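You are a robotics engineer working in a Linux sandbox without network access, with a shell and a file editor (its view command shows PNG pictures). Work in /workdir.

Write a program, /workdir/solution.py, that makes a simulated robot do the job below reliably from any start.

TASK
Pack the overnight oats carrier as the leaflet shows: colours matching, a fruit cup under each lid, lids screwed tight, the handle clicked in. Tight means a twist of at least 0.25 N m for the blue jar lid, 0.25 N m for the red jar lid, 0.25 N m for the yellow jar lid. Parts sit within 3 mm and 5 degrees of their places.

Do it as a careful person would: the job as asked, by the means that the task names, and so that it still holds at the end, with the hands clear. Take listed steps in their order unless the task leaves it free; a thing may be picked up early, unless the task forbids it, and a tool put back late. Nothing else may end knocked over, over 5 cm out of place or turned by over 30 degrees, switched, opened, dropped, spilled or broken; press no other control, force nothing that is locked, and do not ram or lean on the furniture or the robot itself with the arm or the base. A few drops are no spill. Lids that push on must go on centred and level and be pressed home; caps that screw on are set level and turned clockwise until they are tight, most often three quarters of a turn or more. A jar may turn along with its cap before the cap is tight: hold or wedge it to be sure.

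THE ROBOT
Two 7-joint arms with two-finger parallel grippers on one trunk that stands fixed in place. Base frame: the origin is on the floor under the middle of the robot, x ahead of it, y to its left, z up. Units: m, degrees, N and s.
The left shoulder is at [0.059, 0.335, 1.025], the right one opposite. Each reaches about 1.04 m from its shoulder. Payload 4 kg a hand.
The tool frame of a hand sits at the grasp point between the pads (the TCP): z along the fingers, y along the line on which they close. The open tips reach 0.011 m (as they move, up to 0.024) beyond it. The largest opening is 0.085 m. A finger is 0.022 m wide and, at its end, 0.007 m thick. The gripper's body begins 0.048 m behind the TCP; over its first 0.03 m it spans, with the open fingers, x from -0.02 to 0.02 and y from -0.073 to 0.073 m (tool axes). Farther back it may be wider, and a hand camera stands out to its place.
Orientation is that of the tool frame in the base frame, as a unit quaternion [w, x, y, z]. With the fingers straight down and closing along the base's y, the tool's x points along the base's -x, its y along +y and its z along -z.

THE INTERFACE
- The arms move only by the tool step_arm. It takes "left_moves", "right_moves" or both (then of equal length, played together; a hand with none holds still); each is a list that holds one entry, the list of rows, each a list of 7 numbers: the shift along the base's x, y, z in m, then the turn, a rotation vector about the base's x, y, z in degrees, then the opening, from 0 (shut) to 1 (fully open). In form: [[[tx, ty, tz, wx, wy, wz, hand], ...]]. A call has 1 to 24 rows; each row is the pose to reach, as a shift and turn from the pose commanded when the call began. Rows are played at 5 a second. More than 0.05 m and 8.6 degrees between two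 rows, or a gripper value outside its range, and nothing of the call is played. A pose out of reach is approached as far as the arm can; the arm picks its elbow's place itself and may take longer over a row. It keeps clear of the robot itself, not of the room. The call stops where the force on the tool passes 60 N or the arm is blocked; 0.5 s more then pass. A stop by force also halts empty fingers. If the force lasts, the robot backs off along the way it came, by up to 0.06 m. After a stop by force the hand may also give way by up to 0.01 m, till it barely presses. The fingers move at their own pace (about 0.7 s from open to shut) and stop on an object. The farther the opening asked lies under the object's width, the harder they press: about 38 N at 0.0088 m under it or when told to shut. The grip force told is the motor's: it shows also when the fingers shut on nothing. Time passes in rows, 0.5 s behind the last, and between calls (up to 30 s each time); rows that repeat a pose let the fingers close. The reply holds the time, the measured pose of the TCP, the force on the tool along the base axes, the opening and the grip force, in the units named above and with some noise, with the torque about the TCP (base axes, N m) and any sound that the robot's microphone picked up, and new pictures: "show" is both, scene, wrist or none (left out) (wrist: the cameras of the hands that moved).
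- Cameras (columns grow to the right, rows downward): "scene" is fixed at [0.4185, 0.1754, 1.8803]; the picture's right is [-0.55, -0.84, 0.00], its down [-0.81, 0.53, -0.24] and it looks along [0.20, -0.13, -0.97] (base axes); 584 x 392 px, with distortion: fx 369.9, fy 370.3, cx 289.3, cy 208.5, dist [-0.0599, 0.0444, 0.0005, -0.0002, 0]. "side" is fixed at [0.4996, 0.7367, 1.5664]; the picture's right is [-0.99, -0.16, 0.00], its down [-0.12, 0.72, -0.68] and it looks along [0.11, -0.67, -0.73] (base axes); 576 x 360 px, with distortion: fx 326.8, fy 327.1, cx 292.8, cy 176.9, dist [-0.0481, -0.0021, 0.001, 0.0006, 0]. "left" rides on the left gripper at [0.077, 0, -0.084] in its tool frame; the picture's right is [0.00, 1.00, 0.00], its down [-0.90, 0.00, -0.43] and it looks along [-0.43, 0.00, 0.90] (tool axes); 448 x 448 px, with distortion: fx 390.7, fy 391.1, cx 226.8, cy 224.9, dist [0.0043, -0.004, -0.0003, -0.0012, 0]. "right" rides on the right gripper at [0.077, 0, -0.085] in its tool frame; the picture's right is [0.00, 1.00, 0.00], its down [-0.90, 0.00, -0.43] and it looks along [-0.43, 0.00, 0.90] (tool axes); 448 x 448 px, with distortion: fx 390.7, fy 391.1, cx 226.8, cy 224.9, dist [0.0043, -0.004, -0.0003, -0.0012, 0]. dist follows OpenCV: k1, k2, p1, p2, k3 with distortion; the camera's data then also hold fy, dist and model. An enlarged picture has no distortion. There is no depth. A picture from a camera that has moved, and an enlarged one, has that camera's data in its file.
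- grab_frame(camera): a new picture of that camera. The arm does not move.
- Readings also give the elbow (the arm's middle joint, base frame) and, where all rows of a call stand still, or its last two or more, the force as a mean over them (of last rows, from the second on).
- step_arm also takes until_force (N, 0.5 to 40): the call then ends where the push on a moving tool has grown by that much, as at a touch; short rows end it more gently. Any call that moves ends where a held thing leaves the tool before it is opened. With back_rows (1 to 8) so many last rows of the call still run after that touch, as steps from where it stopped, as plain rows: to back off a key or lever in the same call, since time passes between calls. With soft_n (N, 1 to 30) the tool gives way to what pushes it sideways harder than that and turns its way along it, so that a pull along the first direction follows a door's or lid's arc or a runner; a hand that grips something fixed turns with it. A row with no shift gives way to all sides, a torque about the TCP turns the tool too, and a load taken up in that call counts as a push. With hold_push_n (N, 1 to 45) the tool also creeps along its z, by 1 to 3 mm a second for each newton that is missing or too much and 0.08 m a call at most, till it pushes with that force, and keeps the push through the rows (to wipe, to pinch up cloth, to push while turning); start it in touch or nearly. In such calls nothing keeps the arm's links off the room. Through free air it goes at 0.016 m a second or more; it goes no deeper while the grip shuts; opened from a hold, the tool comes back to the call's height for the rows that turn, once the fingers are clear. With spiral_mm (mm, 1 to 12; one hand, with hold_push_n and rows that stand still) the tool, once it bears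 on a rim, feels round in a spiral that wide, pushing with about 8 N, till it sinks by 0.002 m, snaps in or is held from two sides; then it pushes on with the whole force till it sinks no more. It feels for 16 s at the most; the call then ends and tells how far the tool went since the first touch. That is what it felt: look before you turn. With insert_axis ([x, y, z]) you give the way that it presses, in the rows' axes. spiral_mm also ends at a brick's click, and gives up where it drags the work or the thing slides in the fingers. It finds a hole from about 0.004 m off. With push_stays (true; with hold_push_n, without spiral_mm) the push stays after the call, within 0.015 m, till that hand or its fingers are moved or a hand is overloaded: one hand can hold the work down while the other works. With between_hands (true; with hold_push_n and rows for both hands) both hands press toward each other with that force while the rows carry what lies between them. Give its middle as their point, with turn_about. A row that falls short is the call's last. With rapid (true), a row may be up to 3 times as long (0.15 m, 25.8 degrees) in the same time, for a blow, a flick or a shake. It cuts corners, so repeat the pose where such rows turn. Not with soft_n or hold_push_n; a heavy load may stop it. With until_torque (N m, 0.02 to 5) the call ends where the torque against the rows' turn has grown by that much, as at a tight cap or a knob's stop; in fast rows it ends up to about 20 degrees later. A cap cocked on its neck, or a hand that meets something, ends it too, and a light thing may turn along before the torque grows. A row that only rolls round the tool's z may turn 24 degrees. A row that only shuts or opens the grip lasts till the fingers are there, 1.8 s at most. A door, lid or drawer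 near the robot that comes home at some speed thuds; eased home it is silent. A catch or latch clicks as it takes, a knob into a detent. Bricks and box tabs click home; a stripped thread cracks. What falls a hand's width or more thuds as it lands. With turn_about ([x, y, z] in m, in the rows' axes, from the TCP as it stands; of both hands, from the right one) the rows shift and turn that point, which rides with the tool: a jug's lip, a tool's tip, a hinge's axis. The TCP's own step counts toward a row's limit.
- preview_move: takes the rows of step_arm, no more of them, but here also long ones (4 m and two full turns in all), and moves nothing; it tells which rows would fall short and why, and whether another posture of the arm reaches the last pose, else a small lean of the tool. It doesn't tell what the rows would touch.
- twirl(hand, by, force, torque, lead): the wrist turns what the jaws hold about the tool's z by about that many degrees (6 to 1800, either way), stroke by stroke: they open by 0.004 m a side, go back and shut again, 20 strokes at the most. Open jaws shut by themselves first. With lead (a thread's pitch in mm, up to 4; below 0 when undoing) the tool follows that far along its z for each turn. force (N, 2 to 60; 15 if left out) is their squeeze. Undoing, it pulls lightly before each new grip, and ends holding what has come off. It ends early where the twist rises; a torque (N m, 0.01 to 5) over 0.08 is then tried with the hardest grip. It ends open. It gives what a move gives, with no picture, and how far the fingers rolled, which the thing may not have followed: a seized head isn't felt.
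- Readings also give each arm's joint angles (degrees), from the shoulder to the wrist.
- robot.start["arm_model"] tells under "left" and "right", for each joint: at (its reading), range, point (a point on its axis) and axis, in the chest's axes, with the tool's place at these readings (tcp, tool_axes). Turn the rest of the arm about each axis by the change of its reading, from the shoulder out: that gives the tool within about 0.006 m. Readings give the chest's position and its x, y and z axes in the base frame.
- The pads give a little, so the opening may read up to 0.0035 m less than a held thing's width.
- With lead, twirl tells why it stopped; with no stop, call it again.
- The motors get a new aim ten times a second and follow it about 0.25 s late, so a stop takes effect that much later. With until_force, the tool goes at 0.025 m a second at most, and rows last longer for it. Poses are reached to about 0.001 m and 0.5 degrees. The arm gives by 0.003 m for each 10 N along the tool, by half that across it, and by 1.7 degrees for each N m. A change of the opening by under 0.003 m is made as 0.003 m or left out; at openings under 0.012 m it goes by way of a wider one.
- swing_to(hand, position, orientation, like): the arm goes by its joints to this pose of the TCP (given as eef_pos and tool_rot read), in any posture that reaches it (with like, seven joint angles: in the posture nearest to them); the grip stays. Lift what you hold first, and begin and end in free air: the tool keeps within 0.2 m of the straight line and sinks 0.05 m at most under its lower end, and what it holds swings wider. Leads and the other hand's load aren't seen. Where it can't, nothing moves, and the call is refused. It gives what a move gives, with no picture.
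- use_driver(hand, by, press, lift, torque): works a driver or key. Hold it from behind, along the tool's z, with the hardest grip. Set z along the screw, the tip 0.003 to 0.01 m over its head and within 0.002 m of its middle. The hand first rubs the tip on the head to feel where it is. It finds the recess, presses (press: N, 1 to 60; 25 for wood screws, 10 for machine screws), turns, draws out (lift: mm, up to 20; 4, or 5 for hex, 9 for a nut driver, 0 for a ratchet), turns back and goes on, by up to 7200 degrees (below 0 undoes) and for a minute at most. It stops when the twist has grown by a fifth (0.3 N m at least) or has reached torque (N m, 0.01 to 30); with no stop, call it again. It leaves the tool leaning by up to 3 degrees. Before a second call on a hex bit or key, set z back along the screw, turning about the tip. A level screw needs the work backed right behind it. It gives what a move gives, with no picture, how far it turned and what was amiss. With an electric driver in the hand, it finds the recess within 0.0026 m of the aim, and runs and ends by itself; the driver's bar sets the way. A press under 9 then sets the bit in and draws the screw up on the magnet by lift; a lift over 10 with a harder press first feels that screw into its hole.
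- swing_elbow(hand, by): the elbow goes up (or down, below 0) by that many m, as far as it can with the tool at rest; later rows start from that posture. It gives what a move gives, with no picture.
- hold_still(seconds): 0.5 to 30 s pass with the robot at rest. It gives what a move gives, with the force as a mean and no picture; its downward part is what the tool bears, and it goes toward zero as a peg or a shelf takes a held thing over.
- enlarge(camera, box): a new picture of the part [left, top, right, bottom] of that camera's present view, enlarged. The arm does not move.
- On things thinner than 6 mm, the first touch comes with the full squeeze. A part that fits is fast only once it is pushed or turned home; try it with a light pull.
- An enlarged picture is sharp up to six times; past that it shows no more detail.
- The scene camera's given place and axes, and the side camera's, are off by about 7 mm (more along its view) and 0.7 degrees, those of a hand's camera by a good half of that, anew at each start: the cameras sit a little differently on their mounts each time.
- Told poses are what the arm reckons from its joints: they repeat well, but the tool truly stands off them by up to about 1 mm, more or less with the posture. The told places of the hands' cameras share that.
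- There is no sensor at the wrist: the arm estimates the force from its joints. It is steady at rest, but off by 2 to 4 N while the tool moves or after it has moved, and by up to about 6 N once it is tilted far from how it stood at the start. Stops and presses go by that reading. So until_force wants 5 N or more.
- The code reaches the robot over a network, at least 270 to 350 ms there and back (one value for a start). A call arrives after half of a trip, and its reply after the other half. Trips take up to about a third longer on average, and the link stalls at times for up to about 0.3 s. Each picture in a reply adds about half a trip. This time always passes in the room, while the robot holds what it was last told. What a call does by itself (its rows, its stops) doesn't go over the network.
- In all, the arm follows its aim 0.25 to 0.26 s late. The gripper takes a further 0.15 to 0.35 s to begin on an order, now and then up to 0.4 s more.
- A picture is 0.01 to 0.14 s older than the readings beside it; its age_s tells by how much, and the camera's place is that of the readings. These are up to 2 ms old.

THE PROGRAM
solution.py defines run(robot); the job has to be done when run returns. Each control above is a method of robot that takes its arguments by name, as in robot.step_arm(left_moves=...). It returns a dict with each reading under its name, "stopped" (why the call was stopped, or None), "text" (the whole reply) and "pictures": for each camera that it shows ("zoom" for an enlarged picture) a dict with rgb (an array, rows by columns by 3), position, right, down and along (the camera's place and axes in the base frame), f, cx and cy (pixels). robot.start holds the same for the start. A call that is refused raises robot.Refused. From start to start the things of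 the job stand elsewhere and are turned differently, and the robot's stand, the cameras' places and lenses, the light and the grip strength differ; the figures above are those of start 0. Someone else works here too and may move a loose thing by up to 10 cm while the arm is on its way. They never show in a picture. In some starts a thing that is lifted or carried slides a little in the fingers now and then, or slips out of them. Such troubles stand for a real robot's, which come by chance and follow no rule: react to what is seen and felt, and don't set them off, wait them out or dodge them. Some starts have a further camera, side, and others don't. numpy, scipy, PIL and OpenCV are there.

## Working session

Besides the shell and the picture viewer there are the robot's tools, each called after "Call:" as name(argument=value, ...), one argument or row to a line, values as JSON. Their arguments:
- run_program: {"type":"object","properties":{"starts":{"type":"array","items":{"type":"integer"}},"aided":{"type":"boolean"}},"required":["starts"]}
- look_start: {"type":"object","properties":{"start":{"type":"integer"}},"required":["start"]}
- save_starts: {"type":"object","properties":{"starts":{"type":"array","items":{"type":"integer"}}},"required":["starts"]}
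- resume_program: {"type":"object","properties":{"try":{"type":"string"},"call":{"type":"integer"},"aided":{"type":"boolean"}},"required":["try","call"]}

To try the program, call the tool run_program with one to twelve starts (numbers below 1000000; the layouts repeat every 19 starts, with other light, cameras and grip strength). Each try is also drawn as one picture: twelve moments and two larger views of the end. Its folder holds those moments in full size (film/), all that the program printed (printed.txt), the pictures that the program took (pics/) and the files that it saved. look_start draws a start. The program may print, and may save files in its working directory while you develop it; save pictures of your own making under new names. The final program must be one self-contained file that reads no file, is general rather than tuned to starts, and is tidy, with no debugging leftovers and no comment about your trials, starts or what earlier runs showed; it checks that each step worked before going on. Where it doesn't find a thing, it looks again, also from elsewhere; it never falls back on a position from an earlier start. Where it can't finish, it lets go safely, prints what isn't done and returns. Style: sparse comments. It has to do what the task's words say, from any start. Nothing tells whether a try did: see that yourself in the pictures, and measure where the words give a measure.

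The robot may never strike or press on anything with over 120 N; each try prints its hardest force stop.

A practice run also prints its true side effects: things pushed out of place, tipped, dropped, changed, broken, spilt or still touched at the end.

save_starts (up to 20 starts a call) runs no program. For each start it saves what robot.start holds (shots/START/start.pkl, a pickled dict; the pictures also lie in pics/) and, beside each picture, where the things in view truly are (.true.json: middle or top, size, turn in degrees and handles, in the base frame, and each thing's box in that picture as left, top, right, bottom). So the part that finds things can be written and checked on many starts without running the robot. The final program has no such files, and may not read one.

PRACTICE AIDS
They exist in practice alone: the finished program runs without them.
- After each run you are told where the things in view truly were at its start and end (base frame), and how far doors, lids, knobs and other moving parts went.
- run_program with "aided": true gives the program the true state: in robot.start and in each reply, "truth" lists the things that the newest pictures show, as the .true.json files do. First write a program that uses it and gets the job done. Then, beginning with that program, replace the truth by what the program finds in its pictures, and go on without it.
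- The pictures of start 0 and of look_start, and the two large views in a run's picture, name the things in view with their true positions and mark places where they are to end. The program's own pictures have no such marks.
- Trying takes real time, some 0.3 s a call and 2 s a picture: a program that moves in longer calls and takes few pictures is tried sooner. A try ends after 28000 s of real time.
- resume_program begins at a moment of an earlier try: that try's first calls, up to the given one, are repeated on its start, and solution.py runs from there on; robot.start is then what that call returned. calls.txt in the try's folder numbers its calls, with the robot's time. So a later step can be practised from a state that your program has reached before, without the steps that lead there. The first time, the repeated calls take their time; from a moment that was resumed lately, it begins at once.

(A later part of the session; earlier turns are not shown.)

```bash
cd /workdir && cat src/h_pack.py
```

```text
# ---------------------------------------------------------------- packing

TOUCH, PRESS = 7, 45
GENTLE, FIRM = 4 * MM, 9 * MM
HOVER = 0.01
THREAD, STROKE = 540, 290
TIGHT = 0.65
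POCKET_PLAY = 3.5
PROBES = np.vstack([0 * X] + [r * rot(Z, np.arange(a, 360, 60)) @ X for r, a in ((1, 0), (1.73, 30), (2, 0))])


class Packer(Cell):
    """The steps of the job."""

    def seat(self, part):
        T = self.carrier.pose @ part.seat
        if part.base:
            T[:2, 3] = part.base.pose[:2, 3]
        return T

    def nearest_seat(self, part, T):
        """Of the equal ways in which the part can sit in its seat, the one nearest to pose T."""
        return min(self.seat(part) @ part.kind.turns, key=lambda seat: apart(seat, T)[1])

    def is_socket(self, part, stage):
        """Whether the part has to be lined up with its seat or holder, not just laid down."""
        return stage is SEAT or (part.kind.slender and angle(stage[:3, 2], Z) < 20)

    def gripping(self, arm):
        return arm.gap > max(arm.width - 4.5 * MM, arm.opening * MAX_GAP + 0.8 * MM)

    def check_grip(self, arm):
        if not self.gripping(arm):
            raise Trouble('it is not in the hand')

    def close_on(self, arm, tool, squeeze):
        arm.engaged = True
        if arm.follow(np.array([backed(tool, STAND_OFF - 0.01), tool]), 0.005, until_force=TOUCH + 2):
            raise Trouble('the fingers met something')
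        arm.grip(arm.width - squeeze)
        log('gripped', arm.gap / MM, arm.read('finger_force'), arm.read('ft_force'))  #DBG
        self.check_grip(arm)
        if arm.gap > arm.width + 3 * MM:
            raise Trouble('the fingers closed on something else')

    def pick(self, arm, part, grasp, width):
        arm.width = width
        self.park(self.other(arm))
        arm.set_gap(arm.width + 2 * FINGER_ROOM)
        self.travel(arm, backed(part.pose @ grasp, STAND_OFF))
        view = arm.snap()
        fit = fit_outline(part.standing, part.pose, [view], self.screens(part), FINE, (1, 1, 0.6, 0.7, 0.7, 1))
        report('pick', part, fit, view)  #DBG
        if fit.share < 0.35 and fit.due > 10:
            raise Trouble('it has moved')
        part.pose = fit.pose
        self.close_on(arm, part.pose @ grasp, FIRM if part.kind.slender else GENTLE)
        arm.load, arm.hold, arm.held_gap, arm.tries = part, inv(grasp), arm.gap, 0
        part.turned, arm.snapped, self.other(arm).snapped = 0.0, False, False
        self.lift(arm, part)

    def lift(self, arm, part):
        """Raise a part: straight if it stands, else slanting where that has more room or leaves the table's edge."""
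        low = max(self.bench.top - place(part.pose, part.kind.hull)[:, 2].min(), 0)
        slants = np.vstack([0 * X] + [slant * rot(Z, np.arange(0, 360, 45)) @ X for slant in (0.5, 1)])
        slants = slants[:1] if abs(part.pose[2, 2]) > 0.98 and low < 0.01 else slants
        ways = (slants + Z) * (part.kind.depth + HOVER + low)
        paths = shifted(arm.aim, ways[:, None] * np.linspace(0.25, 1, 4)[:, None])
        room = self.obstacles(part).clearance(moved_balls(paths, arm.balls(arm.gap)), 6 * MM).mean(1)
        brink = self.bench.brink(part.middle + ways)
        best = np.argmin(0.4 * norm(slants) - room / MM + brink / 0.03 + np.maximum(arm.strain(paths[:, -1]) - 1, 0) * 20)
        if best: log('   slant', slants[best], room[[0, best]] / MM)  #DBG
        if arm.line(paths[best, -1], 0.005, until_force=20):
            self.release(arm)
            raise Trouble('it could not be lifted')

    def sense_hold(self, arm, view):
        """Measure how the part sits in the fingers, where it may have slid."""
        self.check_grip(arm)
        part, tool = arm.load, view.tool
        others, held = self.screens(part), tool @ arm.hold
        tips = tool @ pose(p=(0, 0, tip_reach(arm.gap) - 0.008))
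        fit = fit_outline(part, held, [view], others, FINE, part.kind.give, tips)
        report('hold', part, fit, view)  #DBG
        if fit.share < 0.62 and not part.kind.sag:
            slides = (shifted(tips, tool[:3, 0] * x * MM - drop * MM * Z) @ pose(rot(Y, turn)) @ inv(tips) @ held
                      for x in (-4, 0, 4) for drop in range(-4, 32, 4) for turn in (0, -9, 9, -18, 18))
            slid = max((fit_outline(part, T, [view], others, FINE, (4, 0.5, 4, 1, 8, 1), tips) for T in slides),
                       key=lambda fit: fit.merit)
            report('slid', part, slid, view)  #DBG
            # Glare may wash the colour out of a face, so the bare edges decide.
            old, new = (fit_outline(part.bare, T, [view], others, FINE, part.kind.give, tips) for T in (held, slid.pose))
            log('   bare', old.share, new.share)  #DBG
            if slid.share > 0.55 and new.share > old.share + 0.1:
                fit = slid
            elif old.share > 0.75:
                fit = old
        log('   hold change', twist_to(held, fit.pose) * np.r_[[1000] * 3, [57.3] * 3], arm.gap / MM)  #DBG
        if fit.share > 0.3:
            arm.hold = inv(tool) @ fit.pose
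        part.pose = tool @ arm.hold
        return (fit.share > 0.42 or part.kind.slender) and abs(arm.gap - arm.held_gap) < 2 * MM

    def sense_seat(self, part, view):
        """Measure the carrier, and the jar that the part goes on."""
        if not self.track([view]):
            self.find_carrier()
            raise Trouble('the carrier had moved')
        if part.base:
            jar = part.base
            fit = fit_outline(jar, jar.pose, [view], self.screens(jar), FINE[1:], (0.4, 0.4, 0.1, 0.1, 0.1, 1.5))
            report('base', jar, fit, view)  #DBG
            if fit.share > 0.5:
                jar.pose = fit.pose

    def line_up(self, arm, stage, height):
        """Hover with the held part over a stage or its seat; gives the tool pose that puts it there."""
        part, view = arm.load, arm.snap()
        for step in range(6):
            firm = self.sense_hold(arm, view)
            if self.is_socket(part, stage) and not firm:
                part.holder = None
                raise Trouble('it has slid in the fingers')
            tools = (self.seat(part) if stage is SEAT else stage) @ part.kind.turns @ inv(arm.hold)
            costs = effort(arm, tools, arm.width, self.obstacles(part), spare=0)
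            if np.isinf(costs.min()):
                raise Trouble('it is not held in a way that fits')
            shift, turn = np.array([apart(shifted(tool, height * Z), view.tool) for tool in tools]).T
            best = np.argmin(costs + np.minimum(turn / 4 + shift * 100, 3))
            log('   align', shift[best] / MM, turn[best])  #DBG
            if step and shift[best] < 2 * MM and turn[best] < 2:
                return tools[best]
            hover = shifted(tools[best], (height + 0.035 * (not firm)) * Z)
            if norm((hover - arm.aim)[:2, 3]) > 8 * MM or turn[best] > 6:
                self.travel(arm, shifted(hover, 0.012 * Z))
            if not firm:
                return tools[best]
            arm.line(hover, 0.01)
            view = arm.snap()
            part.pose = view.tool @ arm.hold
            if stage is SEAT:
                self.sense_seat(part, view)
        raise Trouble('it could not be lined up')

    def put(self, arm, stage):
        """Lower the held part onto a stage, or else into its seat, and let go."""
        part, kind = arm.load, arm.load.kind
        exact = self.is_socket(part, stage)
        height = HOVER + (kind.depth + kind.sag) * exact
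        for probes in (PROBES[:1], PROBES):
            tool = self.line_up(arm, stage, height)
            for probe in kind.capture * probes @ rot(Z, heading((tool @ CAMERA)[:3, 2])).T:
                goal = shifted(tool, probe)
                above = shifted(goal, ((arm.aim - goal)[2, 3] - 2 * MM) * Z)
                arm.follow(np.array([above, shifted(goal, -1.5 * MM * Z)]), 0.002, until_force=TOUCH)
                left = arm.pose[2, 3] - goal[2, 3]
                log('   descent', part.name, 'left', left / MM, 'xy', (arm.pose - goal)[:2, 3] / MM)  #DBG
                self.check_grip(arm)
                if left < kind.slack + kind.sag or not exact:
                    return self.release(arm)
                arm.line(shifted(arm.aim, 6 * MM * Z), 0.004)
            arm.line(shifted(arm.aim, (height - left) * Z), 0.01)
        if stage is not SEAT:
            part.holder = None
        raise Trouble('it does not go in')

    def release(self, arm):
        if arm.load:
            arm.load.pose, arm.load = arm.pose @ arm.hold, None
        arm.grip(max(arm.width + 2 * FINGER_ROOM, arm.gap))
        arm.line(backed(arm.aim, STAND_OFF))
        arm.engaged = False

    def accept(self, part, T):
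        """Count the part as packed if pose T is in its seat; from then on it goes with the carrier."""
        seat = self.nearest_seat(part, T)
        across, up = norm((T - seat)[:2, 3]), (T - seat)[2, 3]
        turn = angle(T[:3, 2], Z) if part.kind.round else apart(seat, T)[1]
        log('   seated', across / MM, up / MM, turn)  #DBG
        part.packed = across < 3.2 * MM and -3 * MM < up < part.kind.slack and turn < 4.5
        if part.packed:
            part.proud = up * part.kind.fastens
            self.move_carrier(self.carrier.pose)
        return part.packed

    def verify(self, part, views=()):
        """Look whether the part sits in its seat, from further sides if need be."""
        for distance in (None, 0.24, 0.28)[not views:]:
            if distance:
                views = self.study(place(self.seat(part), part.kind.centre[None] / 2)[0], distance, part=part)
            if self.track(views):
                seat = self.nearest_seat(part, part.pose)
                seat[2, 3] += part.kind.fastens * np.clip((part.pose - seat)[2, 3], 0, part.kind.slack)
                fit = max((fit_outline(part.standing, T, views, self.screens(part), FINE, (1, 1, 2, 0.7, 0.7, 1.5))
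                           for T in (seat, part.pose)), key=lambda fit: fit.share)
                report('verify', part, fit, views[-1])  #DBG
                if fit.share > 0.43 and self.accept(part, fit.pose):
                    return
        part.packed = False
        raise Trouble('it is not seen in its seat')

    def come_over(self, part, point, turns, width, roll=0, handicaps=(0, 0)):
        """Bring the finger tips over a point of a packed part, with the wrist rolled about as asked."""
        tools = backed(pose(self.carrier.pose[:3, :3] @ turns @ DOWN, point), tip_reach(width))
        costs = np.array([effort(arm, tools, width, self.obstacles(part), spare=0) + handicap
                          + np.abs(arm.posture(tools)[3] - roll) / 20 for arm, handicap in zip(self.arms, handicaps)])
        if np.isinf(costs.min()):
            raise Trouble('it is out of reach')
        hand, turn = np.unravel_index(costs.argmin(), costs.shape)
        arm, tool = self.arms[hand], tools[turn]
        self.park(self.other(arm))
        arm.width = width
        arm.set_gap(width and width + 2 * FINGER_ROOM)
        self.travel(arm, backed(tool, STAND_OFF))
        log('   over', arm.name, np.array(arm.posture(tool)))  #DBG
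        return arm, tool

    def centre(self, arm, part, tool):
        """The tool pose, corrected by a look at the packed part below."""
        view, before = arm.snap(), part.middle
        self.track([view])
        fit = fit_outline(part, part.pose, [view], self.screens(part), FINE, (1, 1, 0.3, 0.3, 0.3, 1))
        report('over', part, fit, view)  #DBG
        if fit.share < 0.3:
            raise Trouble('it has moved')
        part.pose = fit.pose
        return shifted(tool, (part.middle - before) * [1, 1, 0])

    def steadying(self, arm, point):
        """The cost and grasp with which the arm best holds the carrier while the other hand turns at point."""
        kind, tools = self.carrier.kind, self.carrier.pose @ self.carrier.kind.grasps
        swept = Solids([post(80, -20, 60), post(110, 50, 400)]).scaled(MM).at(pose(p=point))
        costs = effort(arm, tools, kind.widths, self.obstacles() + swept, spare=0) + kind.costs
        costs -= 5 * norm(tools[:, :3, 3] - point)
        return (costs.min(), kind.grasps[costs.argmin()]) if np.isfinite(costs.min()) else (20, None)

    def steady(self, arm, grasp):
        arm.width = self.carrier.kind.widths[0]
        log('   steady', arm.name, grasp[:3, 3] / MM, grasp[:3, 2])  #DBG
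        arm.set_gap(arm.width + 2 * FINGER_ROOM)
        self.travel(arm, backed(self.carrier.pose @ grasp, STAND_OFF))
        if not self.track([arm.snap()]):
            raise Trouble('the carrier had moved')
        self.close_on(arm, self.carrier.pose @ grasp, FIRM)

    def screw(self, lid):
        """Turn a lid in long strokes, the last part slowly, till it is felt to be tight."""
        width, point = lid.kind.widths[0], lid.pose[:3, 3] + 0.012 * Z
        costs, grasps = zip(*(self.steadying(self.other(arm), point + 0.02 * Z) for arm in self.arms))
        arm, tool = self.come_over(lid, point, rot(Z, np.arange(0, 360, 5)), width, STROKE / 2, costs)
        helper, grasp = self.other(arm), grasps[self.arms.index(arm)]
        if grasp is not None:
            self.steady(helper, grasp)
        tool = self.centre(arm, lid, tool)
        self.close_on(arm, tool, FIRM)
        stroke, tight = 0, False
        def state():  #DBG
            if DBG['last'].get('truth') is not None: arm.snap(); log('TRUTH', [(t['name'], t['yaw'], t['centre']) for t in DBG['last'].get('truth') or [] if 'carrier' in t['name'] or (t['name'].startswith(lid.name.split()[0]) and 'jar' in t['name'])])  #DBG
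        state()  #DBG
        for _ in range(10):
            if stroke > STROKE - 20:
                arm.grip(width + 2 * FINGER_ROOM)
                arm.resync()
                arm.roll(-stroke, 20)
                arm.line(shifted(tool, -2 * MM * Z))
                arm.grip(width - FIRM)
                stroke = 0
            self.check_grip(arm)
            free = min(THREAD - 15 - lid.turned, STROKE - stroke)
            by, step = (free, 18) if free > 10 else (min(48, STROKE - stroke), 2)
            went, stopped = arm.roll(by, step, hold_push_n=8, until_torque=TIGHT)
            stroke, lid.turned = stroke + went, lid.turned + went
            slipping = lid.turned > THREAD + 20 and arm.read('ft_torque')[2] > TIGHT / 2
            tight = 'torque' in (stopped or '') or slipping
            log('ROLL', round(went, 1), round(lid.turned, 1), 'z', arm.pose[:3, 3] / MM, 'T', arm.read('ft_torque'), bool(stopped), 'j7', arm.read('joint angles')[6])  #DBG
            if stopped or tight:
                break
        if tight:
            arm.roll(-POCKET_PLAY, 2)
        state()  #DBG
        self.release(arm)
        if grasp is not None:
            self.release(helper)
        return tight

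    def click(self, handle):
        """Press the handle straight down with the tips of the shut fingers; tells whether it snapped in."""
        leans = np.array([rot(Y, -lean) @ rot(Z, yaw) for lean in (0, 5, 10) for yaw in (0, 180)])
        arm, tool = self.come_over(handle, handle.middle + 0.01 * Z, leans, 0)
        tool, arm.engaged = self.centre(arm, handle, tool), True
        if not arm.follow(shifted(tool, np.outer((0.01, -0.015), Z)), 0.004, until_force=TOUCH):
            raise Trouble('the fingers did not meet it')
        log('touched', (arm.pose - tool)[:3, 3] / MM)  #DBG
        arm.play([arm.aim] * 12, hold_push_n=PRESS)
        log('pressed', (arm.pose - tool)[:3, 3] / MM, arm.read('ft_force'))  #DBG
        arm.follow(np.array([shifted(tool, 0.01 * Z), backed(tool, STAND_OFF)]), 0.02)
        arm.engaged = False
        return any(each.snapped for each in self.arms)

    def fasten(self, part):
        snapshot(self, 'fasten ' + part.name)  #DBG
        felt = self.screw(part) if part.base else self.click(part)
        part.proud = 0
        self.move_carrier(self.carrier.pose)
        self.verify(part)
        log('FASTENED', part.name, felt, part.packed, part.proud / MM)  #DBG
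        part.tight = felt and part.proud < 2.5 * MM
        if not part.tight:
            raise Trouble('it is not fast yet')

    def recover(self, part):
        """After trouble: get empty hands out of the way, and look for a part that has fallen."""
        for arm in self.arms:
            fallen = arm.load and not self.gripping(arm)
            near = arm.pose[:3, 3]
            if fallen or (arm.engaged and not arm.load):
                self.release(arm)
            if fallen:
                part.pose = None
                self.hunt(near=np.r_[near[:2], self.bench.top + 0.02])

    def advance(self, part, failures):
        """Take a part one leg further: to a stage, or into its seat."""
        arm = next((arm for arm in self.arms if arm.load), None)
        if arm is None:
            snapshot(self, 'pack ' + part.name)  #DBG
            self.inspect(part)
            if self.accept(part, part.pose):
                return
            arm, grasp, width, part.stage = Planner(self, part, failures).first_leg()
            self.pick(arm, part, grasp, width)
        if arm.tries > 1 or part.stage is ANYWHERE:
            part.stage = Planner(self, part, failures).resting_place(arm)
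        arm.tries += 1
        self.put(arm, part.stage)
        if part.stage is SEAT:
            self.verify(part, [arm.snap()])

    def pack(self, part):
        """Get a part seated and fastened, in spite of mishaps."""
        failures, troubled = 0, False
        for turn in range(20):
            if part.done or failures > 8:
                break
            try:
                if troubled:
                    self.recover(part)
                troubled = False
                if part.packed:
                    self.fasten(part)
                else:
                    self.advance(part, failures + turn // 5)
            except Trouble as trouble:
                print(f'{part.name}: {trouble}')
                log('TROUBLE', part.name, str(trouble)[:150])  #DBG
                failures, troubled = failures + (3 if part.pose is None else 1), True
        if not part.done:
            raise Trouble(f'the {part.name} could not be packed')

    def survey(self):
        self.hunt(self.set_up())
        self.bench.unseen = Solids([])
        for part in self.known():
            if part.kind.slender and angle(part.pose[:3, 2], Z) < 10:
                part.holder = part.pose
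                self.bench.furniture += part.kind.holders.at(part.pose)
        packs = [part for part in self.known() if part.tint == CYAN]
        for part, T in zip(packs, sorted((part.pose for part in packs), key=lambda T: -T[1, 3])):
            part.pose = T

    def agenda(self):
        """The leaflet's steps in order; within a step the far seats come first, so that less is carried over."""
        for _, step in itertools.groupby(self.parts, key=lambda part: part.kind):
            step = list(step)
            source = np.mean([part.middle for part in step if part.pose is not None] or [self.carrier.middle], axis=0)
            yield from sorted(step, key=lambda part: -norm(self.seat(part)[:3, 3] - source))

    def work(self):
        if not resumed(self):  #DBG
            self.survey()
        for part in self.agenda():
            if SKIP(part): continue  #DBG
            if DROP: stress(self, part); continue  #DBG
            self.pack(part)

    def withdraw(self, arm):
        """Set down whatever the hand holds, and take it out of the way."""
        if arm.load:
            try:
                self.put(arm, Planner(self, arm.load, 0).resting_place(arm))
            except Trouble:
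                arm.line(shifted(arm.aim, (self.bench.table - arm.aim[2, 3]) * Z), 0.005, until_force=TOUCH)
        if arm.engaged:
            self.release(arm)
        self.park(arm)
```

```bash
cd /workdir && cat src/c_arm.py; cat t41.py; cat t42.py; cat sim0.py
```

```text
# ---------------------------------------------------------------- arms

UPPER_ARM, FOREARM, WRIST_TO_TCP = 0.4208, 0.3143, 0.3095
MAX_GAP = 0.0853
DOWN = np.diag([1.0, -1.0, -1.0])
CAMERA = pose(rot(Y, -25.5) @ rot(Z, 90), [0.0768, 0, -0.0847])
REST_JOINTS = [-20, 8, 0, 100, 0, 72, 20]


def tip_reach(gap):
    """How far the finger tips stand beyond the TCP at this opening."""
    return min(0.024, np.sqrt(0.05715 ** 2 - (gap / 2 - 0.005) ** 2) - 0.032)


def gripper_balls(gap):
    """The hand as balls (x, y, z, radius) in the tool frame."""
    g, tip = gap / 2 / MM, tip_reach(gap) / MM
    finger = [(x, g + 3.7, tip - back, 3.7) for x in (-7.6, 0, 7.6) for back in (3.5, 9.5, 15.5, 21.5, 27.5, 34)]
    finger += [(x, g + 7.5, tip - back, 5) for x in (-3, 3) for back in (11, 18, 25, 32)]
    finger += [(x, g + y, tip - back, 8) for x in (-7, 7) for y, back in ((8, 44), (16, 49), (24, 51))]
    for t in np.linspace(0.2, 1, 5):
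        finger += [(x, (g + 24) * (1 - t) + (54 + g / 6) * t, (tip - 51) * (1 - t) - (60 + g / 1.8) * t, 9) for x in (-8, 8)]
    for t in (0.3, 0.6):
        finger += [(x, (g + 8) * (1 - t) + 13 * t, (tip - 44) * (1 - t) - 75 * t, 8) for x in (-11.5, 11.5)]
    body = [(x, y, -58, 10) for x in (-9, 9) for y in (-14, 0, 14)]
    body += [(0, y, -82, 21) for y in (-42, -21, 0, 21, 42)]
    body += [(0, 0, -back, r) for back, r in ((122, 42), (150, 42), (190, 45), (230, 48), (270, 52), (310, 58))]
    body += [(79, 0, -99, 22), (53, 0, -113, 10)]
    body += [(-43, y, -back, 17) for y in (-13, 13) for back in (92, 110)]
    body += [(62, y, -150, 21) for y in (-32, 0, 32)]
    return np.array(finger + [(x, -y, z, r) for x, y, z, r in finger] + body) * MM


def as_balls(points):
    return np.concatenate([points, np.zeros_like(points[..., :1])], axis=-1)


def moved_balls(T, balls):
    centres = place(T, balls[:, :3])
    return np.concatenate([centres, np.broadcast_to(balls[:, 3:], centres.shape[:-1] + (1,))], axis=-1)


def backed(T, by):
    return shifted(T, -by * T[..., :3, 2])


def yaw_and_lean(R):
    """Split a tool orientation into a turn about the vertical and a lean that turns with it."""
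    q = Rotation.from_matrix(R @ DOWN).as_quat()
    yaw = wrap(2 * np.degrees(np.arctan2(q[2], q[3])))
    return yaw, rotvec(rot(Z, -yaw) @ R @ DOWN)


def blend(A, B, extra_turn=0, pivot=0.0, step=0.02, level=True):
    """Poses from A to B; the point pivot behind the TCP goes straight, and a level load may stay level."""
    (yaw_a, lean_a), (yaw_b, lean_b) = yaw_and_lean(A[:3, :3]), yaw_and_lean(B[:3, :3])
    turn = wrap(yaw_b - yaw_a) + extra_turn
    n = int(max(norm(A[:3, 3] - B[:3, 3]) / step, (abs(turn) + norm(lean_b - lean_a)) / (step * 300))) + 1
    t = np.linspace(0, 1, n + 1)[:, None]
    if not level:
        lean_a, lean_b = rot(Z, -turn * t[:, 0]) @ lean_a, rot(Z, turn * (1 - t[:, 0])) @ lean_b
    leans = Rotation.from_rotvec(lean_a * (1 - t) + lean_b * t, degrees=True).as_matrix()
    R = rot(Z, yaw_a + turn * t[:, 0]) @ leans @ DOWN
    return backed(pose(R, backed(A, pivot)[:3, 3] * (1 - t) + backed(B, pivot)[:3, 3] * t), -pivot)


def aim_camera(target, direction, distance, roll):
    """Tool poses whose camera looks at target; roll is the heading of the picture's top."""
    along = unit(direction)
    top = rot(Z, roll) @ X
    down = -unit(top - along * dot(top, along)[..., None])
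    R = np.stack(np.broadcast_arrays(np.cross(down, along), down, along), axis=-1)
    return pose(R, target - along * distance) @ inv(CAMERA)


class Arm:
    """One arm: its reach, its readings and its basic moves."""

    def __init__(self, robot, name):
        self.robot, self.name = robot, name
        self.reading = robot.start
        self.shoulder = np.add(robot.start['chest position'], robot.start['arm_model'][name]['point'][0]) + 0.1284 * Z
        self.side = np.sign(self.shoulder[1])
        self.rest = pose(DOWN, self.shoulder + [0.33, 0.12 * self.side, 0.03])
        self.opening = 1.0
        self.mount, self.cast = np.eye(4), np.zeros(2)
        self.load = self.hold = None
        self.width = self.held_gap = 0.0
        self.engaged = self.snapped = False
        self.tries = 0
        self.bias = (camera_pose(robot.start['pictures'][name]) @ inv(CAMERA))[:3, 3] - self.read('eef_pos')
        self.aim, self.trust = self.pose, 0

    def read(self, key):
        return np.array(self.reading[f'{self.name}_{key}'], float)

    @property
    def pose(self):
        R = Rotation.from_quat(np.roll(self.read('tool_rot'), -1)).as_matrix()
        return pose(R, self.read('eef_pos') + self.bias)

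    @property
    def gap(self):
        return float(self.read('finger_gap'))

    @property
    def wound(self):
        joints = self.read('joint angles')
        return abs(joints[0]) > 115 or abs(joints[2]) > 100 or abs(joints[4]) > 140 or joints[5] < 0

    def posture(self, T):
        """Shoulder to wrist distance and the three wrist joints, with the elbow up."""
        x, z = T[..., :3, 0], T[..., :3, 2]
        line = backed(T, WRIST_TO_TCP)[..., :3, 3] - self.shoulder
        reach, line = norm(line), unit(line)
        side = unit(np.cross(Z, line))
        c = np.clip((FOREARM ** 2 + reach ** 2 - UPPER_ARM ** 2) / (2 * FOREARM * reach), -1, 1)[..., None]
        fore = c * line - np.sqrt(1 - c ** 2) * np.cross(line, side)
        hinge = unit(np.cross(fore, z))
        twist = np.degrees(np.arctan2(dot(z, side), dot(z, np.cross(side, fore))))
        roll = np.degrees(np.arctan2(dot(x, hinge), dot(x, np.cross(z, hinge))))
        return reach, twist, angle(fore, z), roll

    def strain(self, T):
        """0 in an easy posture, 1 at the edge of what the arm should be asked to do."""
        reach, twist, bend, roll = self.posture(T)
        return np.max([0 * reach, (reach - 0.64) / 0.085, (0.40 - reach) / 0.10, (np.abs(twist) - 60) / 45,
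                       (35 - bend) / 20, (bend - 90) / 22, (np.abs(roll) - 110) / 48], axis=0)

    def drawn_in(self, T, span):
        """The poses, moved level toward the shoulder wherever the wrist is farther from it than span."""
        line = backed(T, WRIST_TO_TCP)[..., :3, 3] - self.shoulder
        excess = norm(line[..., :2]) - np.sqrt(np.maximum(span ** 2 - line[..., 2] ** 2, 0))
        return shifted(T, -unit(line * [1, 1, 0]) * np.maximum(excess, 0)[..., None])

    def balls(self, gap, padding=0.0):
        """The hand with its load."""
        load = [moved_balls(self.hold, self.load.kind.balls + [0, 0, 0, padding])] if self.load else []
        return np.vstack([gripper_balls(gap), *load])

    @property
    def solids(self):
        hand = Solids([block((25, 70, 50), (0, 0, -30)), block((85, 55, 45), (20, 0, -120)),
                       post(58, -370, -160)]).scaled(MM).at(self.pose)
        return hand + hand.at(pose(p=-0.08 * Z)) if self.load else hand

    def call(self, control, **options):
        try:
            reply = getattr(self.robot, control)(**options)
        except self.robot.Refused as refusal:
            raise Trouble(f'{control} was refused: {refusal}') from None
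        self.reading = {**self.reading, **reply}
        self.snapped |= bool(re.search('heard:.*(snap|click)', reply['text']))
        trace(self, control, options, reply)  #DBG
        return reply

    def snap(self):
        width = self.robot.start['pictures'][self.name]['rgb'].shape[1::-1]
        view = View(self.call('enlarge', camera=self.name, box=[0, 0, *width])['pictures']['zoom'], self)
        # The camera's place is steadier than the readings, and the commanded pose isn't told at all.
        self.bias = self.bias + (view.tool - self.pose)[:3, 3] / 10
        self.trust = min(self.trust + 1, 5)
        log('   aim', twist_to(self.aim, view.tool) * np.r_[[1000] * 3, [57.3] * 3], self.trust, self.bias / MM)  #DBG
        self.aim = nudged(self.aim, twist_to(self.aim, view.tool) / self.trust)
        keep(view, self)  #DBG
        return view

    def resync(self):
        self.aim, self.trust = self.pose, 0

    def play(self, poses, **options):
        """One step_arm call through the poses; tells why it stopped, if it did."""
        twists = [twist_to(self.aim, T) for T in poses]
        rows = [[*twist[:3].tolist(), *np.degrees(twist[3:]).tolist(), self.opening] for twist in twists]
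        stopped = self.call('step_arm', **{f'{self.name}_moves': [rows]}, **options)['stopped']
        self.aim = poses[-1]
        off = apart(self.aim, self.pose)[0]
        if stopped or off > 4 * MM or 'hold_push_n' in options:
            self.resync()
        return stopped or ('fell short' if off > 0.015 else None)

    def follow(self, path, speed=0.04, **options):
        """Run along a path, easing in and out; speed is in m a row."""
        path = np.concatenate([self.aim[None], path])
        twists = np.array([twist_to(A, B) for A, B in zip(path, path[1:])])
        way = np.r_[0, np.cumsum(np.maximum(norm(twists[:, :3]) / speed, np.degrees(norm(twists[:, 3:])) / 7.5) + 1e-6)]
        steps = np.ones(int(way[-1] + 1.6))
        steps[[0, -1]] = 0.7 if len(steps) > 2 else 1
        marks = np.interp(np.cumsum(steps) / steps.sum() * way[-1], way, np.arange(len(way)))
        poses = [nudged(path[i], twists[i] * (u - i)) for u in marks for i in [min(int(u), len(twists) - 1)]]
        for chunk in np.array_split(poses, (len(poses) + 22) // 23):
            first = np.degrees(norm(twist_to(self.aim, chunk[0])[3:])) > 8.3 or apart(self.aim, chunk[0])[0] > 0.048
            lead_in = [nudged(self.aim, twist_to(self.aim, chunk[0]) / 2)] * int(first)
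            stopped = self.play([*lead_in, *chunk], **options)
            if stopped:
                return stopped
        return None

    def line(self, T, speed=0.02, **options):
        return self.follow(T[None], speed, **options)

    def roll(self, by, step, **options):
        """Turn the upright tool about its own axis in rows of step degrees; gives how far, and any stop."""
        before, angles = heading(self.pose[:3, 0]), np.linspace(0, by, int(np.ceil(abs(by) / step)) + 1)[1:]
        stopped = self.play(self.aim @ pose(rot(Z, angles)), **options)
        return wrap(before - heading(self.pose[:3, 0]) - by / 2) + by / 2, stopped

    def set_gap(self, gap):
        self.opening = float(np.clip(gap / MAX_GAP, 0, 1))

    def grip(self, gap):
        self.set_gap(gap)
        self.play([self.aim] * 2)

    def swing_home(self):
        self.call('swing_to', hand=self.name, position=self.rest[:3, 3].tolist(), like=REST_JOINTS,
                  orientation=np.roll(Rotation.from_matrix(self.rest[:3, :3]).as_quat(), 1).tolist())
        self.resync()


src=open('t24.py').read(); sys_argv=__import__('sys').argv
exec(src[:src.index('name,ri,n=')]); exec(src[src.index('def chain'):src.index('good=0')])
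import off
CASES=(('76',526,167),('77',612,195),('80',594,191),('84',519,167),('86',569,180),('90',592,188),('91',445,139),('93',503,157))
try: P=pickle.load(open('fallen.pkl','rb'))
except: P={}
for s,call,i in CASES:
    run='020_start'+s; c=mock(run,call); part=c.parts[-1]
    if s not in P:
        V=[v for v in off.views_of(run,[i,i+1,i+2])[0] if v]; part.pose=None; P[s]=search(part,V,c.known(),c.bench,[]).pose; pickle.dump(P,open('fallen.pkl','wb'))
    part.pose=P[s]; t=time.time(); print(s,round(angle(part.pose[:3,2],Z)),chain(c,part),round(time.time()-t),flush=True)
exec(open('sim0.py').read())
P=pickle.load(open('fallen.pkl','rb'))
for s,call in (('76',526),('80',594),('84',519),('77',612)):
    c=mock('020_start'+s,call); p=c.parts[-1]; p.pose=P[s]; pl=Planner(c,p,0)
    arm,G,wd,st=pl.first_leg(); print(s,'grasp z in handle',G[:3,2],'y',G[:3,1],'world z',(p.pose@G)[:3,2])
    print('  stages',[(c.bench.local(place(T,p.kind.centre[None])[0]).round(),round(v,1)) for T,v in zip(pl.targets[1:],pl.values[1:]) if T[2,2]<.5])
    for T in pl.targets[1:]:
        if T[2,2]>.5: continue
        for tool in T@p.kind.turns@G:
            if tool[2,2]<0:
                print('   ',c.bench.local(tool[:3,3]).round(),tool[:3,2],'strain',arm.strain(tool).round(2),arm.strain(backed(tool,.07)).round(2),np.array(arm.posture(tool)),'room',[round(float(pl.obstacles.clearance(moved_balls(shifted(tool,d*MM*Z),gripper_balls(wd+.007))))/MM,1) for d in (0,5,10,20)])
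"offline kinematic mock: no pictures"
import pickle,sys
exec(open('solution.py').read().replace("open('out.txt', 'w', buffering=1)","sys.stdout"))
DROP=None
class R: start=pickle.load(open('shots/0/start.pkl','rb'))
def mock(run,key=None):
    global RESUME
    D=pickle.load(open(f'runs/{run}/log.pkl','rb')); ks=sorted(D['snaps']); RESUME=D['snaps'][ks[0] if key is None else key]
    Arm.aim=np.eye(4); c=Packer(R); resumed(c)
    for a in c.arms:
        a.aim=a.rest
    Arm.pose=property(lambda s:s.aim); Arm.gap=property(lambda s:s.opening*MAX_GAP)
    def follow(s,path,*a,**k): s.aim=path[-1]
    Arm.follow=follow
    Arm.wound=False
    class V:
        def __init__(s,a): s.tool=a.aim; s.eye=(a.aim@CAMERA)[:3,3]
    Arm.snap=lambda s:V(s); Arm.swing_home=lambda s:None
    return c
```

```bash
cd /workdir && cat t24.py; cat build.py; cat ed.py; cat src/d_parts.py
```

```text
"random fallen poses -> chain of legs (offline). usage: t24.py 'name' rest_index n [run]"
exec(open('sim0.py').read())
import time
verbose='-v' in sys.argv
if not verbose: log=lambda *a:None
name,ri,n=sys.argv[1],int(sys.argv[2]),int(sys.argv[3]); runs=['018_start39','018_start40','018_start41','018_start43','018_start46','018_start49']
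def chain(c,p):
    out=[]; failures=0
    for k in range(7):
        try:
            arm,G,wd,st=Planner(c,p,failures).first_leg()
            arm.width=wd; c.park(c.other(arm)); arm.set_gap(arm.width+2*FINGER_ROOM)
            c.travel(arm,backed(p.pose@G,STAND_OFF)); arm.aim=p.pose@G
            arm.load,arm.hold=p,inv(G); arm.set_gap(arm.width); c.lift(arm,p); p.pose=arm.aim@arm.hold
            tag=arm.name[0]+str(int(angle((arm.aim)[:3,2],-Z)))
            if st is ANYWHERE: st=Planner(c,p,failures).resting_place(arm); tag+='R'
            tools=(c.seat(p) if st is None else st)@p.kind.turns@inv(arm.hold)
            costs=effort(arm,tools,arm.width,c.obstacles(p),0); h=HOVER+(p.kind.depth+p.kind.sag)*c.is_socket(p,st)
            shift,turn=np.array([apart(shifted(tool,h*Z),arm.aim) for tool in tools]).T
            tool=tools[np.argmin(costs+np.minimum(turn/4+shift*100,3))]
            c.travel(arm,shifted(tool,(h+.012)*Z))
            p.pose=tool@arm.hold; arm.load=None; arm.aim=backed(tool,STAND_OFF)
            out.append(tag+'>'+str(int(angle(tool[:3,2],-Z)))+f'({angle(p.pose[:3,2],Z):.0f})')
            if st is None: return True,out
        except Trouble as e:
            out.append(str(e)); failures+=1
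            for a in c.arms: a.load=None; a.aim=a.rest
            if failures>1: break
    return False,out
good=0
for i in range(n):
    rng=np.random.default_rng(i); c=mock(runs[i%6]); p=[q for q in c.parts if q.name==name][0]
    for q in c.parts[:c.parts.index(p)]: q.pose=c.seat(q); q.packed=True
    things=Solids(c.obstacles(p).rows[2:]); side=np.sign(c.bench.local(p.middle)[1])
    while 1:
        T=pose(rot(Z,rng.uniform(0,360)))@p.kind.rests[ri][0]; spot=c.bench.spot(rng.uniform(-160,100),side*rng.uniform(0,420))
        T[:2,3]=spot[:2]-place(T,p.kind.centre[None])[0,:2]; T[2,3]=c.bench.level(spot)-place(T,p.kind.hull)[:,2].min()
        if c.obstacles(p).clearance(moved_balls(T,p.kind.balls))>-1e-4 and things.clearance(moved_balls(T,p.kind.balls))>.002: break
    p.pose=T; t=time.time(); ok,out=chain(c,p); good+=ok
    print(i,'ok  ' if ok else 'FAIL',c.bench.local(spot)[:2].round(),int(heading(T[:3,2])),round(time.time()-t),out,flush=True)
print(name,ri,good,'of',n)
import glob,sys,pickle,base64
final='final' in sys.argv
out=''
for f in sorted(glob.glob('src/*.py')):
    if final and 'debug' in f: continue
    out+=''.join(l for l in open(f) if not(final and '#DBG' in l))
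if 'resume' in sys.argv:
    D=pickle.load(open(f'runs/{sys.argv[2]}/log.pkl','rb')); S=dict(D['snaps'][int(sys.argv[3])],start=D['start'])
    out=out.replace('RESUME = None','import base64; RESUME = pickle.loads(base64.b64decode(%r))'%base64.b64encode(pickle.dumps(S)))
open('solution.py','w').write(out.rstrip()+'\n'); compile(out,'solution.py','exec'); print(len(out.splitlines()),'lines')
def sub(f, old, new, n=1):
    s=open(f).read(); assert s.count(old)>=1, (f, old); open(f,'w').write(s.replace(old,new) if n==0 else s.replace(old,new,n))
def between(f, a, b, new):
    s=open(f).read(); i=s.index(a); j=s.index(b,i); open(f,'w').write(s[:i]+new+s[j:])
A,B,C,D,E,F,G,H,YD,ZR=['src/'+n+'.py' for n in 'a_base b_vision c_arm d_parts e_find f_cell g_plan h_pack y_debug z_run'.split()]
# ---------------------------------------------------------------- the kit (sizes in mm)

COLOURS = {'blue': BLUE, 'red': RED, 'yellow': YELLOW}
PITCH, FLOOR, POCKET_X, TUBE_X, SLOT_X, SLOT_Y, SOCKET_Y, SLEEVE = 78, 6, -24, 23, 53, 48, 124, 45
FINGER_ROOM = 3.5 * MM


def pinches(width, closing, approach, points, tilts, bites, cost=0.0, skew=4):
    """Grasps (tool pose, width, cost) with the tips a bite beyond a point, tilted about the closing line."""
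    grasps = []
    for point, tilt, bite, side in itertools.product(points, tilts, bites, (1, -1)):
        z = rot(closing, tilt) @ approach
        x = np.cross(closing, z)
        aside = skew * np.sin(np.radians(2 * tilt)) * (bite < 8)
        centre = (point + z * bite - x * aside) * MM - z * tip_reach(width * MM)
        T = pose(np.column_stack([side * x, side * np.array(closing), z]), centre)
        grasps.append((T, width * MM, cost + (max(bites) - bite) / 30 + norm(np.subtract(point, points[0])) / 60))
    return grasps


class Kind:
    """A sort of part: how it looks, the room it takes, how it rests and how it may be held."""

    def __init__(self, edges, solids, opaque=None, centre=(0, 0, 0), turns=(np.eye(3),), rests=((Z, 360),),
                 twin=None, grasps=(), depth=0, tint=OWN, holders=(), rank=0, slack=3, faint=0.5,
                 give=(0.7, 0.3, 0.7, 0.5, 0.8, 0.5), sag=0, capture=1.4, paint=None):
        self.edges = np.vstack(edges)
        self.edges[:, POINT] *= MM
        self.solids, self.opaque = Solids(solids).scaled(MM), Solids(solids if opaque is None else opaque).scaled(MM)
        self.paint = {key: Solids(rows).scaled(MM) for key, rows in (paint or {OWN: solids}).items()}
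        self.hull, self.rank = np.unique(np.vstack(self.solids.corners()).round(5), axis=0), rank
        sparse = np.unique((self.edges[:, POINT] / 0.015).round(), axis=0, return_index=True)[1]
        self.balls = as_balls(np.vstack([self.hull, self.edges[sparse, POINT]]))
        self.centre, self.depth, self.tint = np.multiply(centre, MM), depth * MM, tint
        self.slack, self.faint, self.give, self.sag, self.capture = slack * MM, faint, give, sag * MM, capture * MM
        self.fastens, self.slender, self.round = slack > 3, bool(holders), len(turns) > 8
        self.turns, self.holders = pose(np.array(turns)), Solids(holders).scaled(MM)
        self.rests = [(turned_onto(np.eye(4), up, Z), period) for up, period in rests]
        self.twin = None if twin is None else pose(rot(twin, 180), self.centre - rot(twin, 180) @ self.centre)
        kept = []
        for T, width, cost in grasps:
            alike = kept and np.abs(self.turns[:, None] @ np.array([k[0] for k in kept]) - T).max((2, 3)).min() < 1e-5
            if not alike and self.solids.clearance(moved_balls(T, gripper_balls(width + 2 * FINGER_ROOM))) > 2 * MM:
                end_on = ramp(np.abs(unit((T @ CAMERA)[:3, 3])[2]), 0.9, 0.98)
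                kept.append((T, width, cost + 1.5 * end_on))
        self.grasps, self.widths, self.costs = (np.array([k[i] for k in kept]) for i in range(3))


def carrier_kind():
    edges, solids = [rim(box(70, 138), FLOOR, 1, DARK, step=9), rim(box(70, 138), 0, -1, DARK, step=9)], []

    def pocket(hx, hy, x, y, tint):
        for z, up in ((26, 1), (FLOOR + 0.5, -1)):
            edges.append(rim(box(hx + 3, hy + 3, x, y), z, up, tint, step=5))
            edges.append(rim(box(hx, hy, x, y), z, up, tint, hollow=True, step=5))
        for s in (1, -1):
            solids.append(block((1.5, hy + 3, 13), (x + s * (hx + 1.5), y, 13)))
            solids.append(block((hx + 3, 1.5, 13), (x, y + s * (hy + 1.5), 13)))

    def tube(bore, x, y, z, tint):
        edges.append(prism(oval(10.5, None, x, y, 20), FLOOR + 0.5, z, tint))
        edges.append(rim(oval(bore, None, x, y, 16), z, 1, LIGHT, crease=True, hollow=True))
        solids.append(post(10.5, 0, z, x, y))
    paint = {}
    for tint, row in zip(COLOURS.values(), (1, 0, -1)):
        pocket(26.2, 26.2, POCKET_X, row * PITCH, tint)
        tube(6.6, TUBE_X, row * PITCH, 34, tint)
        paint[tint] = solids[-5:]
    for side in (1, -1):
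        pocket(10.1, 36.15, SLOT_X, side * SLOT_Y, LIGHT)
        tube(6.35, 0, side * SOCKET_Y, 28, LIGHT)
    grasps = [grasp for side in (1, -1) for yaw in range(-20, 21, 5) for grasp in pinches(
        21, rot(Z, yaw) @ X, -Z, [(0, side * SOCKET_Y, 23)], side * np.arange(-45, 6, 2.5), (9,), abs(yaw) / 100)]
    return Kind(edges, solids + [block((70, 138, FLOOR / 2), (0, 0, FLOOR / 2))], grasps=grasps, paint=paint)


def jar_kind():
    band = rounded(25.2, 25.2, 8.4)
    return Kind([rim(band, 28, -1, OWN, painted=True), rim(band, 40, 1, OWN, painted=True), flanks(band, 28, 40, PLAIN),
                 prism(rounded(23.1, 23.1, 7.7), 3, 46, PLAIN, crease=True)],
                [block((25.5, 25.5, 27.5), (0, 0, 27.5), 32.5), post(23.3, 55, 70)],
                opaque=[block((22.8, 22.8, 21.3), (0, 0, 24.5), 29), block((25, 25, 6), (0, 0, 34), 31.5)],
                centre=(0, 0, 34), turns=rot(Z, [0, 90, 180, 270]), rests=((Z, 90), (X, 360), (-Z, 90)), twin=X,
                grasps=pinches(50, Y, -Z, [(0, 0, 34), (0, 0, 42), (0, 0, 48)], range(-135, 136, 15), (16, 6)),
                depth=20, rank=3, faint=0.2, paint={OWN: [block((25.5, 25.5, 6), (0, 0, 34), 32.5)]})


def cup_kind():
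    return Kind([prism(oval(22.45), 14, 26, OWN, crease=True), rim(oval(20.6), 26, 1, LIGHT, crease=True, hollow=True, step=1.5),
                 flanks(oval(18), 0, 14, OWN), rim(oval(18), 0, -1, OWN)],
                [post(22.5, 14, 26), post(18, 0, 14)], centre=(0, 0, 15), turns=rot(Z, np.arange(0, 360, 15)),
                rests=((Z, 15), (-Z, 15), (rot(Y, -18) @ X, 360)), twin=X,
                grasps=pinches(45, Y, -Z, [(0, 0, 21), (0, 0, 22.5)], range(-135, 136, 15), (5.5,))
                + pinches(45, Y, -Z, [(0, 0, 15.5)], range(120, 241, 15), (5.5,), 0.5, skew=-4), depth=14, rank=1)


def lid_kind():
    return Kind([rim(oval(28.8), 0, -1, OWN), rim(oval(28.3), 28.5, 1, OWN, crease=True), flanks(oval(29), 2, 26, OWN),
                 rim(oval(24.5), 0, -1, PLAIN, crease=True, hollow=True)],
                [post(29, 0, 29)], opaque=[post(28, 0.5, 28)], centre=(0, 0, 14.3), turns=rot(Z, np.arange(0, 360, 15)),
                rests=((Z, 15), (-Z, 15), (X, 360)), twin=X,
                grasps=pinches(57, Y, -Z, [(0, 0, 15), (0, 0, 19)], range(-135, 136, 15), (9, 5)), depth=28, slack=7)


def pack_kind():
    half, r = np.array([35, 9, 29]), 2.5
    edges = [moved_edges(pose(np.roll(np.eye(3), k, 0)), flanks(rounded(a, b, r, 3), r - c, c - r, OWN))
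             for k in range(3) for a, b, c in [np.roll(half, -k)]]
    around = range(-90, 91, 15)
    return Kind(edges, [block(half)], opaque=[block(half - 1)], turns=[np.eye(3), *rot(np.eye(3), 180)],
                rests=((Z, 180), (Y, 180), (X, 180)),
                grasps=pinches(18, Y, -Z, [(0, 0, 8), (0, 0, 14)], around, (8,))
                + pinches(70, X, -Z, [(0, 0, 6), (0, 0, 14)], around, (10, 3), 0.3)
                + pinches(58, Z, -X, [(6, 0, 0)], around, (10, 3), 0.3), depth=20)


def spoon_kind():
    bowl = pose(rot(Y, -90), (-3, 0, 87))
    return Kind([flanks(oval(6, n=24), 1.5, 62, OWN), rim(oval(5, n=16), 0.3, -1, OWN),
                 moved_edges(bowl, np.vstack([rim(oval(17, 12, n=30), 0, 1, OWN), rim(oval(17, 12, n=30), -1, -1, OWN)]))],
                [post(6, 0, 72), block((3, 12, 17), (0, 0, 87))], opaque=[post(5.8, 0, 62), post(4, 62, 72), block((2, 8, 12), (0, 0, 87))],
                centre=(0, 0, 55), rests=((Z, 360), (X, 360), (-X, 360)), twin=Z,
                grasps=pinches(6, X, -Z, [(0, 0, 88), (0, 0, 93)], range(-60, 61, 10), (10,))
                + [grasp for roll in range(-30, 31, 15) for grasp in pinches(
                    12, rot(Z, roll) @ Y, -Z, [(0, 0, 52)], range(-120, 121, 15), (3, 0.5), 1 + abs(roll) / 100)],
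                depth=28, holders=[post(11, 0, 20)], rank=2, give=(0.1, 0.3, 0.1, 0.7, 0.05, 0.5), sag=20, capture=2)


def handle_kind():
    bend = [(0, SOCKET_Y - 30 + 30 * np.cos(a), 105 + 30 * np.sin(a)) for a in np.radians(np.linspace(0, 90, 5))]
    line = np.array([(0, SOCKET_Y, 0), *bend, (0, 45, 135)])
    tubes = [rod(6, a * flip, b * flip) for a, b in zip(line, line[1:]) for flip in ((1, 1, 1), (1, -1, 1))]
    sleeve = rod(10, (0, -45, 135), (0, 45, 135))
    edges = [moved_edges(frame, flanks(oval(6, n=24), -half[2], half[2], GREY, step=5)) for frame, half, _ in tubes]
    grasps = [grasp for roll in range(-90, 91, 10) for grasp in pinches(
        20, rot(Y, roll) @ X, rot(Y, roll) @ -Z, [(0, 0, 135)], (0, -20, 20), (12, 4), abs(roll) / 90)]
    edges += [moved_edges(sleeve[0], edge) for edge in (
        flanks(oval(10, n=24), -42, 42, SLATE), rim(oval(7.5, n=24), 45, 1, SLATE), rim(oval(7.5, n=24), -45, -1, SLATE))]
    return Kind(edges, tubes + [sleeve],
                centre=(0, 0, 135), turns=rot(Z, [0, 180]), rests=((Z, 180), (X, 360)), grasps=grasps, depth=22, tint=SLATE,
                holders=[post(11, 0, 20, 0, side * SOCKET_Y) for side in (1, -1)], rank=4, slack=7,
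                give=(0.5, 0.2, 0.5, 0.1, 0.5, 0.1), sag=10)


def pad_outline(gap):
    """The far edges and tips of both finger pads, in the tool frame."""
    pad = rim(rounded(11.2, 30, 5.6, 4), 0, 1, DARK, step=2)
    pad = pad[(pad[:, 1] > -4) & ((pad[:, 0] < 0) | (pad[:, 1] > 28))]
    pad[:, POINT], pad[:, OUT], pad[:, FACE_A], pad[:, FACE_B] = pad[:, POINT] * MM, pad[:, FACE_A], Z, -Z
    sides = [pose(rot(X, 90), (0, s * (gap / 2 + 0.2 * MM), tip_reach(gap) - 29.6 * MM)) for s in (1, -1)]
    return Outline(np.vstack([moved_edges(side, pad) for side in sides]), Solids([]), on_hand=True)


class Part(Outline):
    """One thing of the kit; seat is its place in the carrier's frame."""

    def __init__(self, name, kind, tint=None, seat=(0, 0, 0)):
        self.name, self.kind, self.tint = name, kind, tint or kind.tint
        super().__init__(kind.edges.copy(), kind.opaque)
        self.edges[self.edges[:, TINT] == OWN, TINT] = self.tint
        self.bare = Outline(self.edges.copy(), self.opaque)
        self.bare.edges[is_tinted(self.edges), TINT] = PLAIN
        self.standing = Outline(self.edges[self.edges[:, 2] > 22 * MM], self.opaque) if kind.slender else self
        self.seat = pose(p=np.multiply(seat, MM))
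        self.pose = self.base = self.holder = self.stage = None
        self.packed = self.tight = False
        self.proud = self.turned = 0.0

    def paint(self, tint):
        """The solids of it that have this tint."""
        return self.kind.paint.get(OWN if tint == self.tint else tint, Solids([])).at(self.pose)

    @property
    def done(self):
        return self.packed and (self.tight or not self.kind.fastens)

    @property
    def middle(self):
        return place(self.pose, self.kind.centre[None])[0]

    @property
    def solids(self):
        return self.kind.solids.at(self.pose)


def kit():
    """The parts in the leaflet's order."""
    jar, cup, lid, pack, spoon = jar_kind(), cup_kind(), lid_kind(), pack_kind(), spoon_kind()

    def three(noun, kind, x, z):
        return [Part(f'{colour} {noun}', kind, tint, (x, row * PITCH, FLOOR + z))
                for (colour, tint), row in zip(COLOURS.items(), (1, 0, -1))]
    packs = [Part(f'{hand} ice pack', pack, CYAN, (SLOT_X, side * SLOT_Y, FLOOR + 29)) for hand, side in zip(HANDS, (1, -1))]
    for part in packs:
        part.seat[:3, :3] = rot(Z, 90)
    jars, cups, lids = three('jar', jar, POCKET_X, 0), three('cup', cup, POCKET_X, 56), three('lid', lid, POCKET_X, 56)
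    for part, base in zip(cups + lids, jars + jars):
        part.base = base
    return jars + cups + lids + packs + three('spoon', spoon, TUBE_X, 0) + [Part('handle', handle_kind(), seat=(0, 0, FLOOR))]
```

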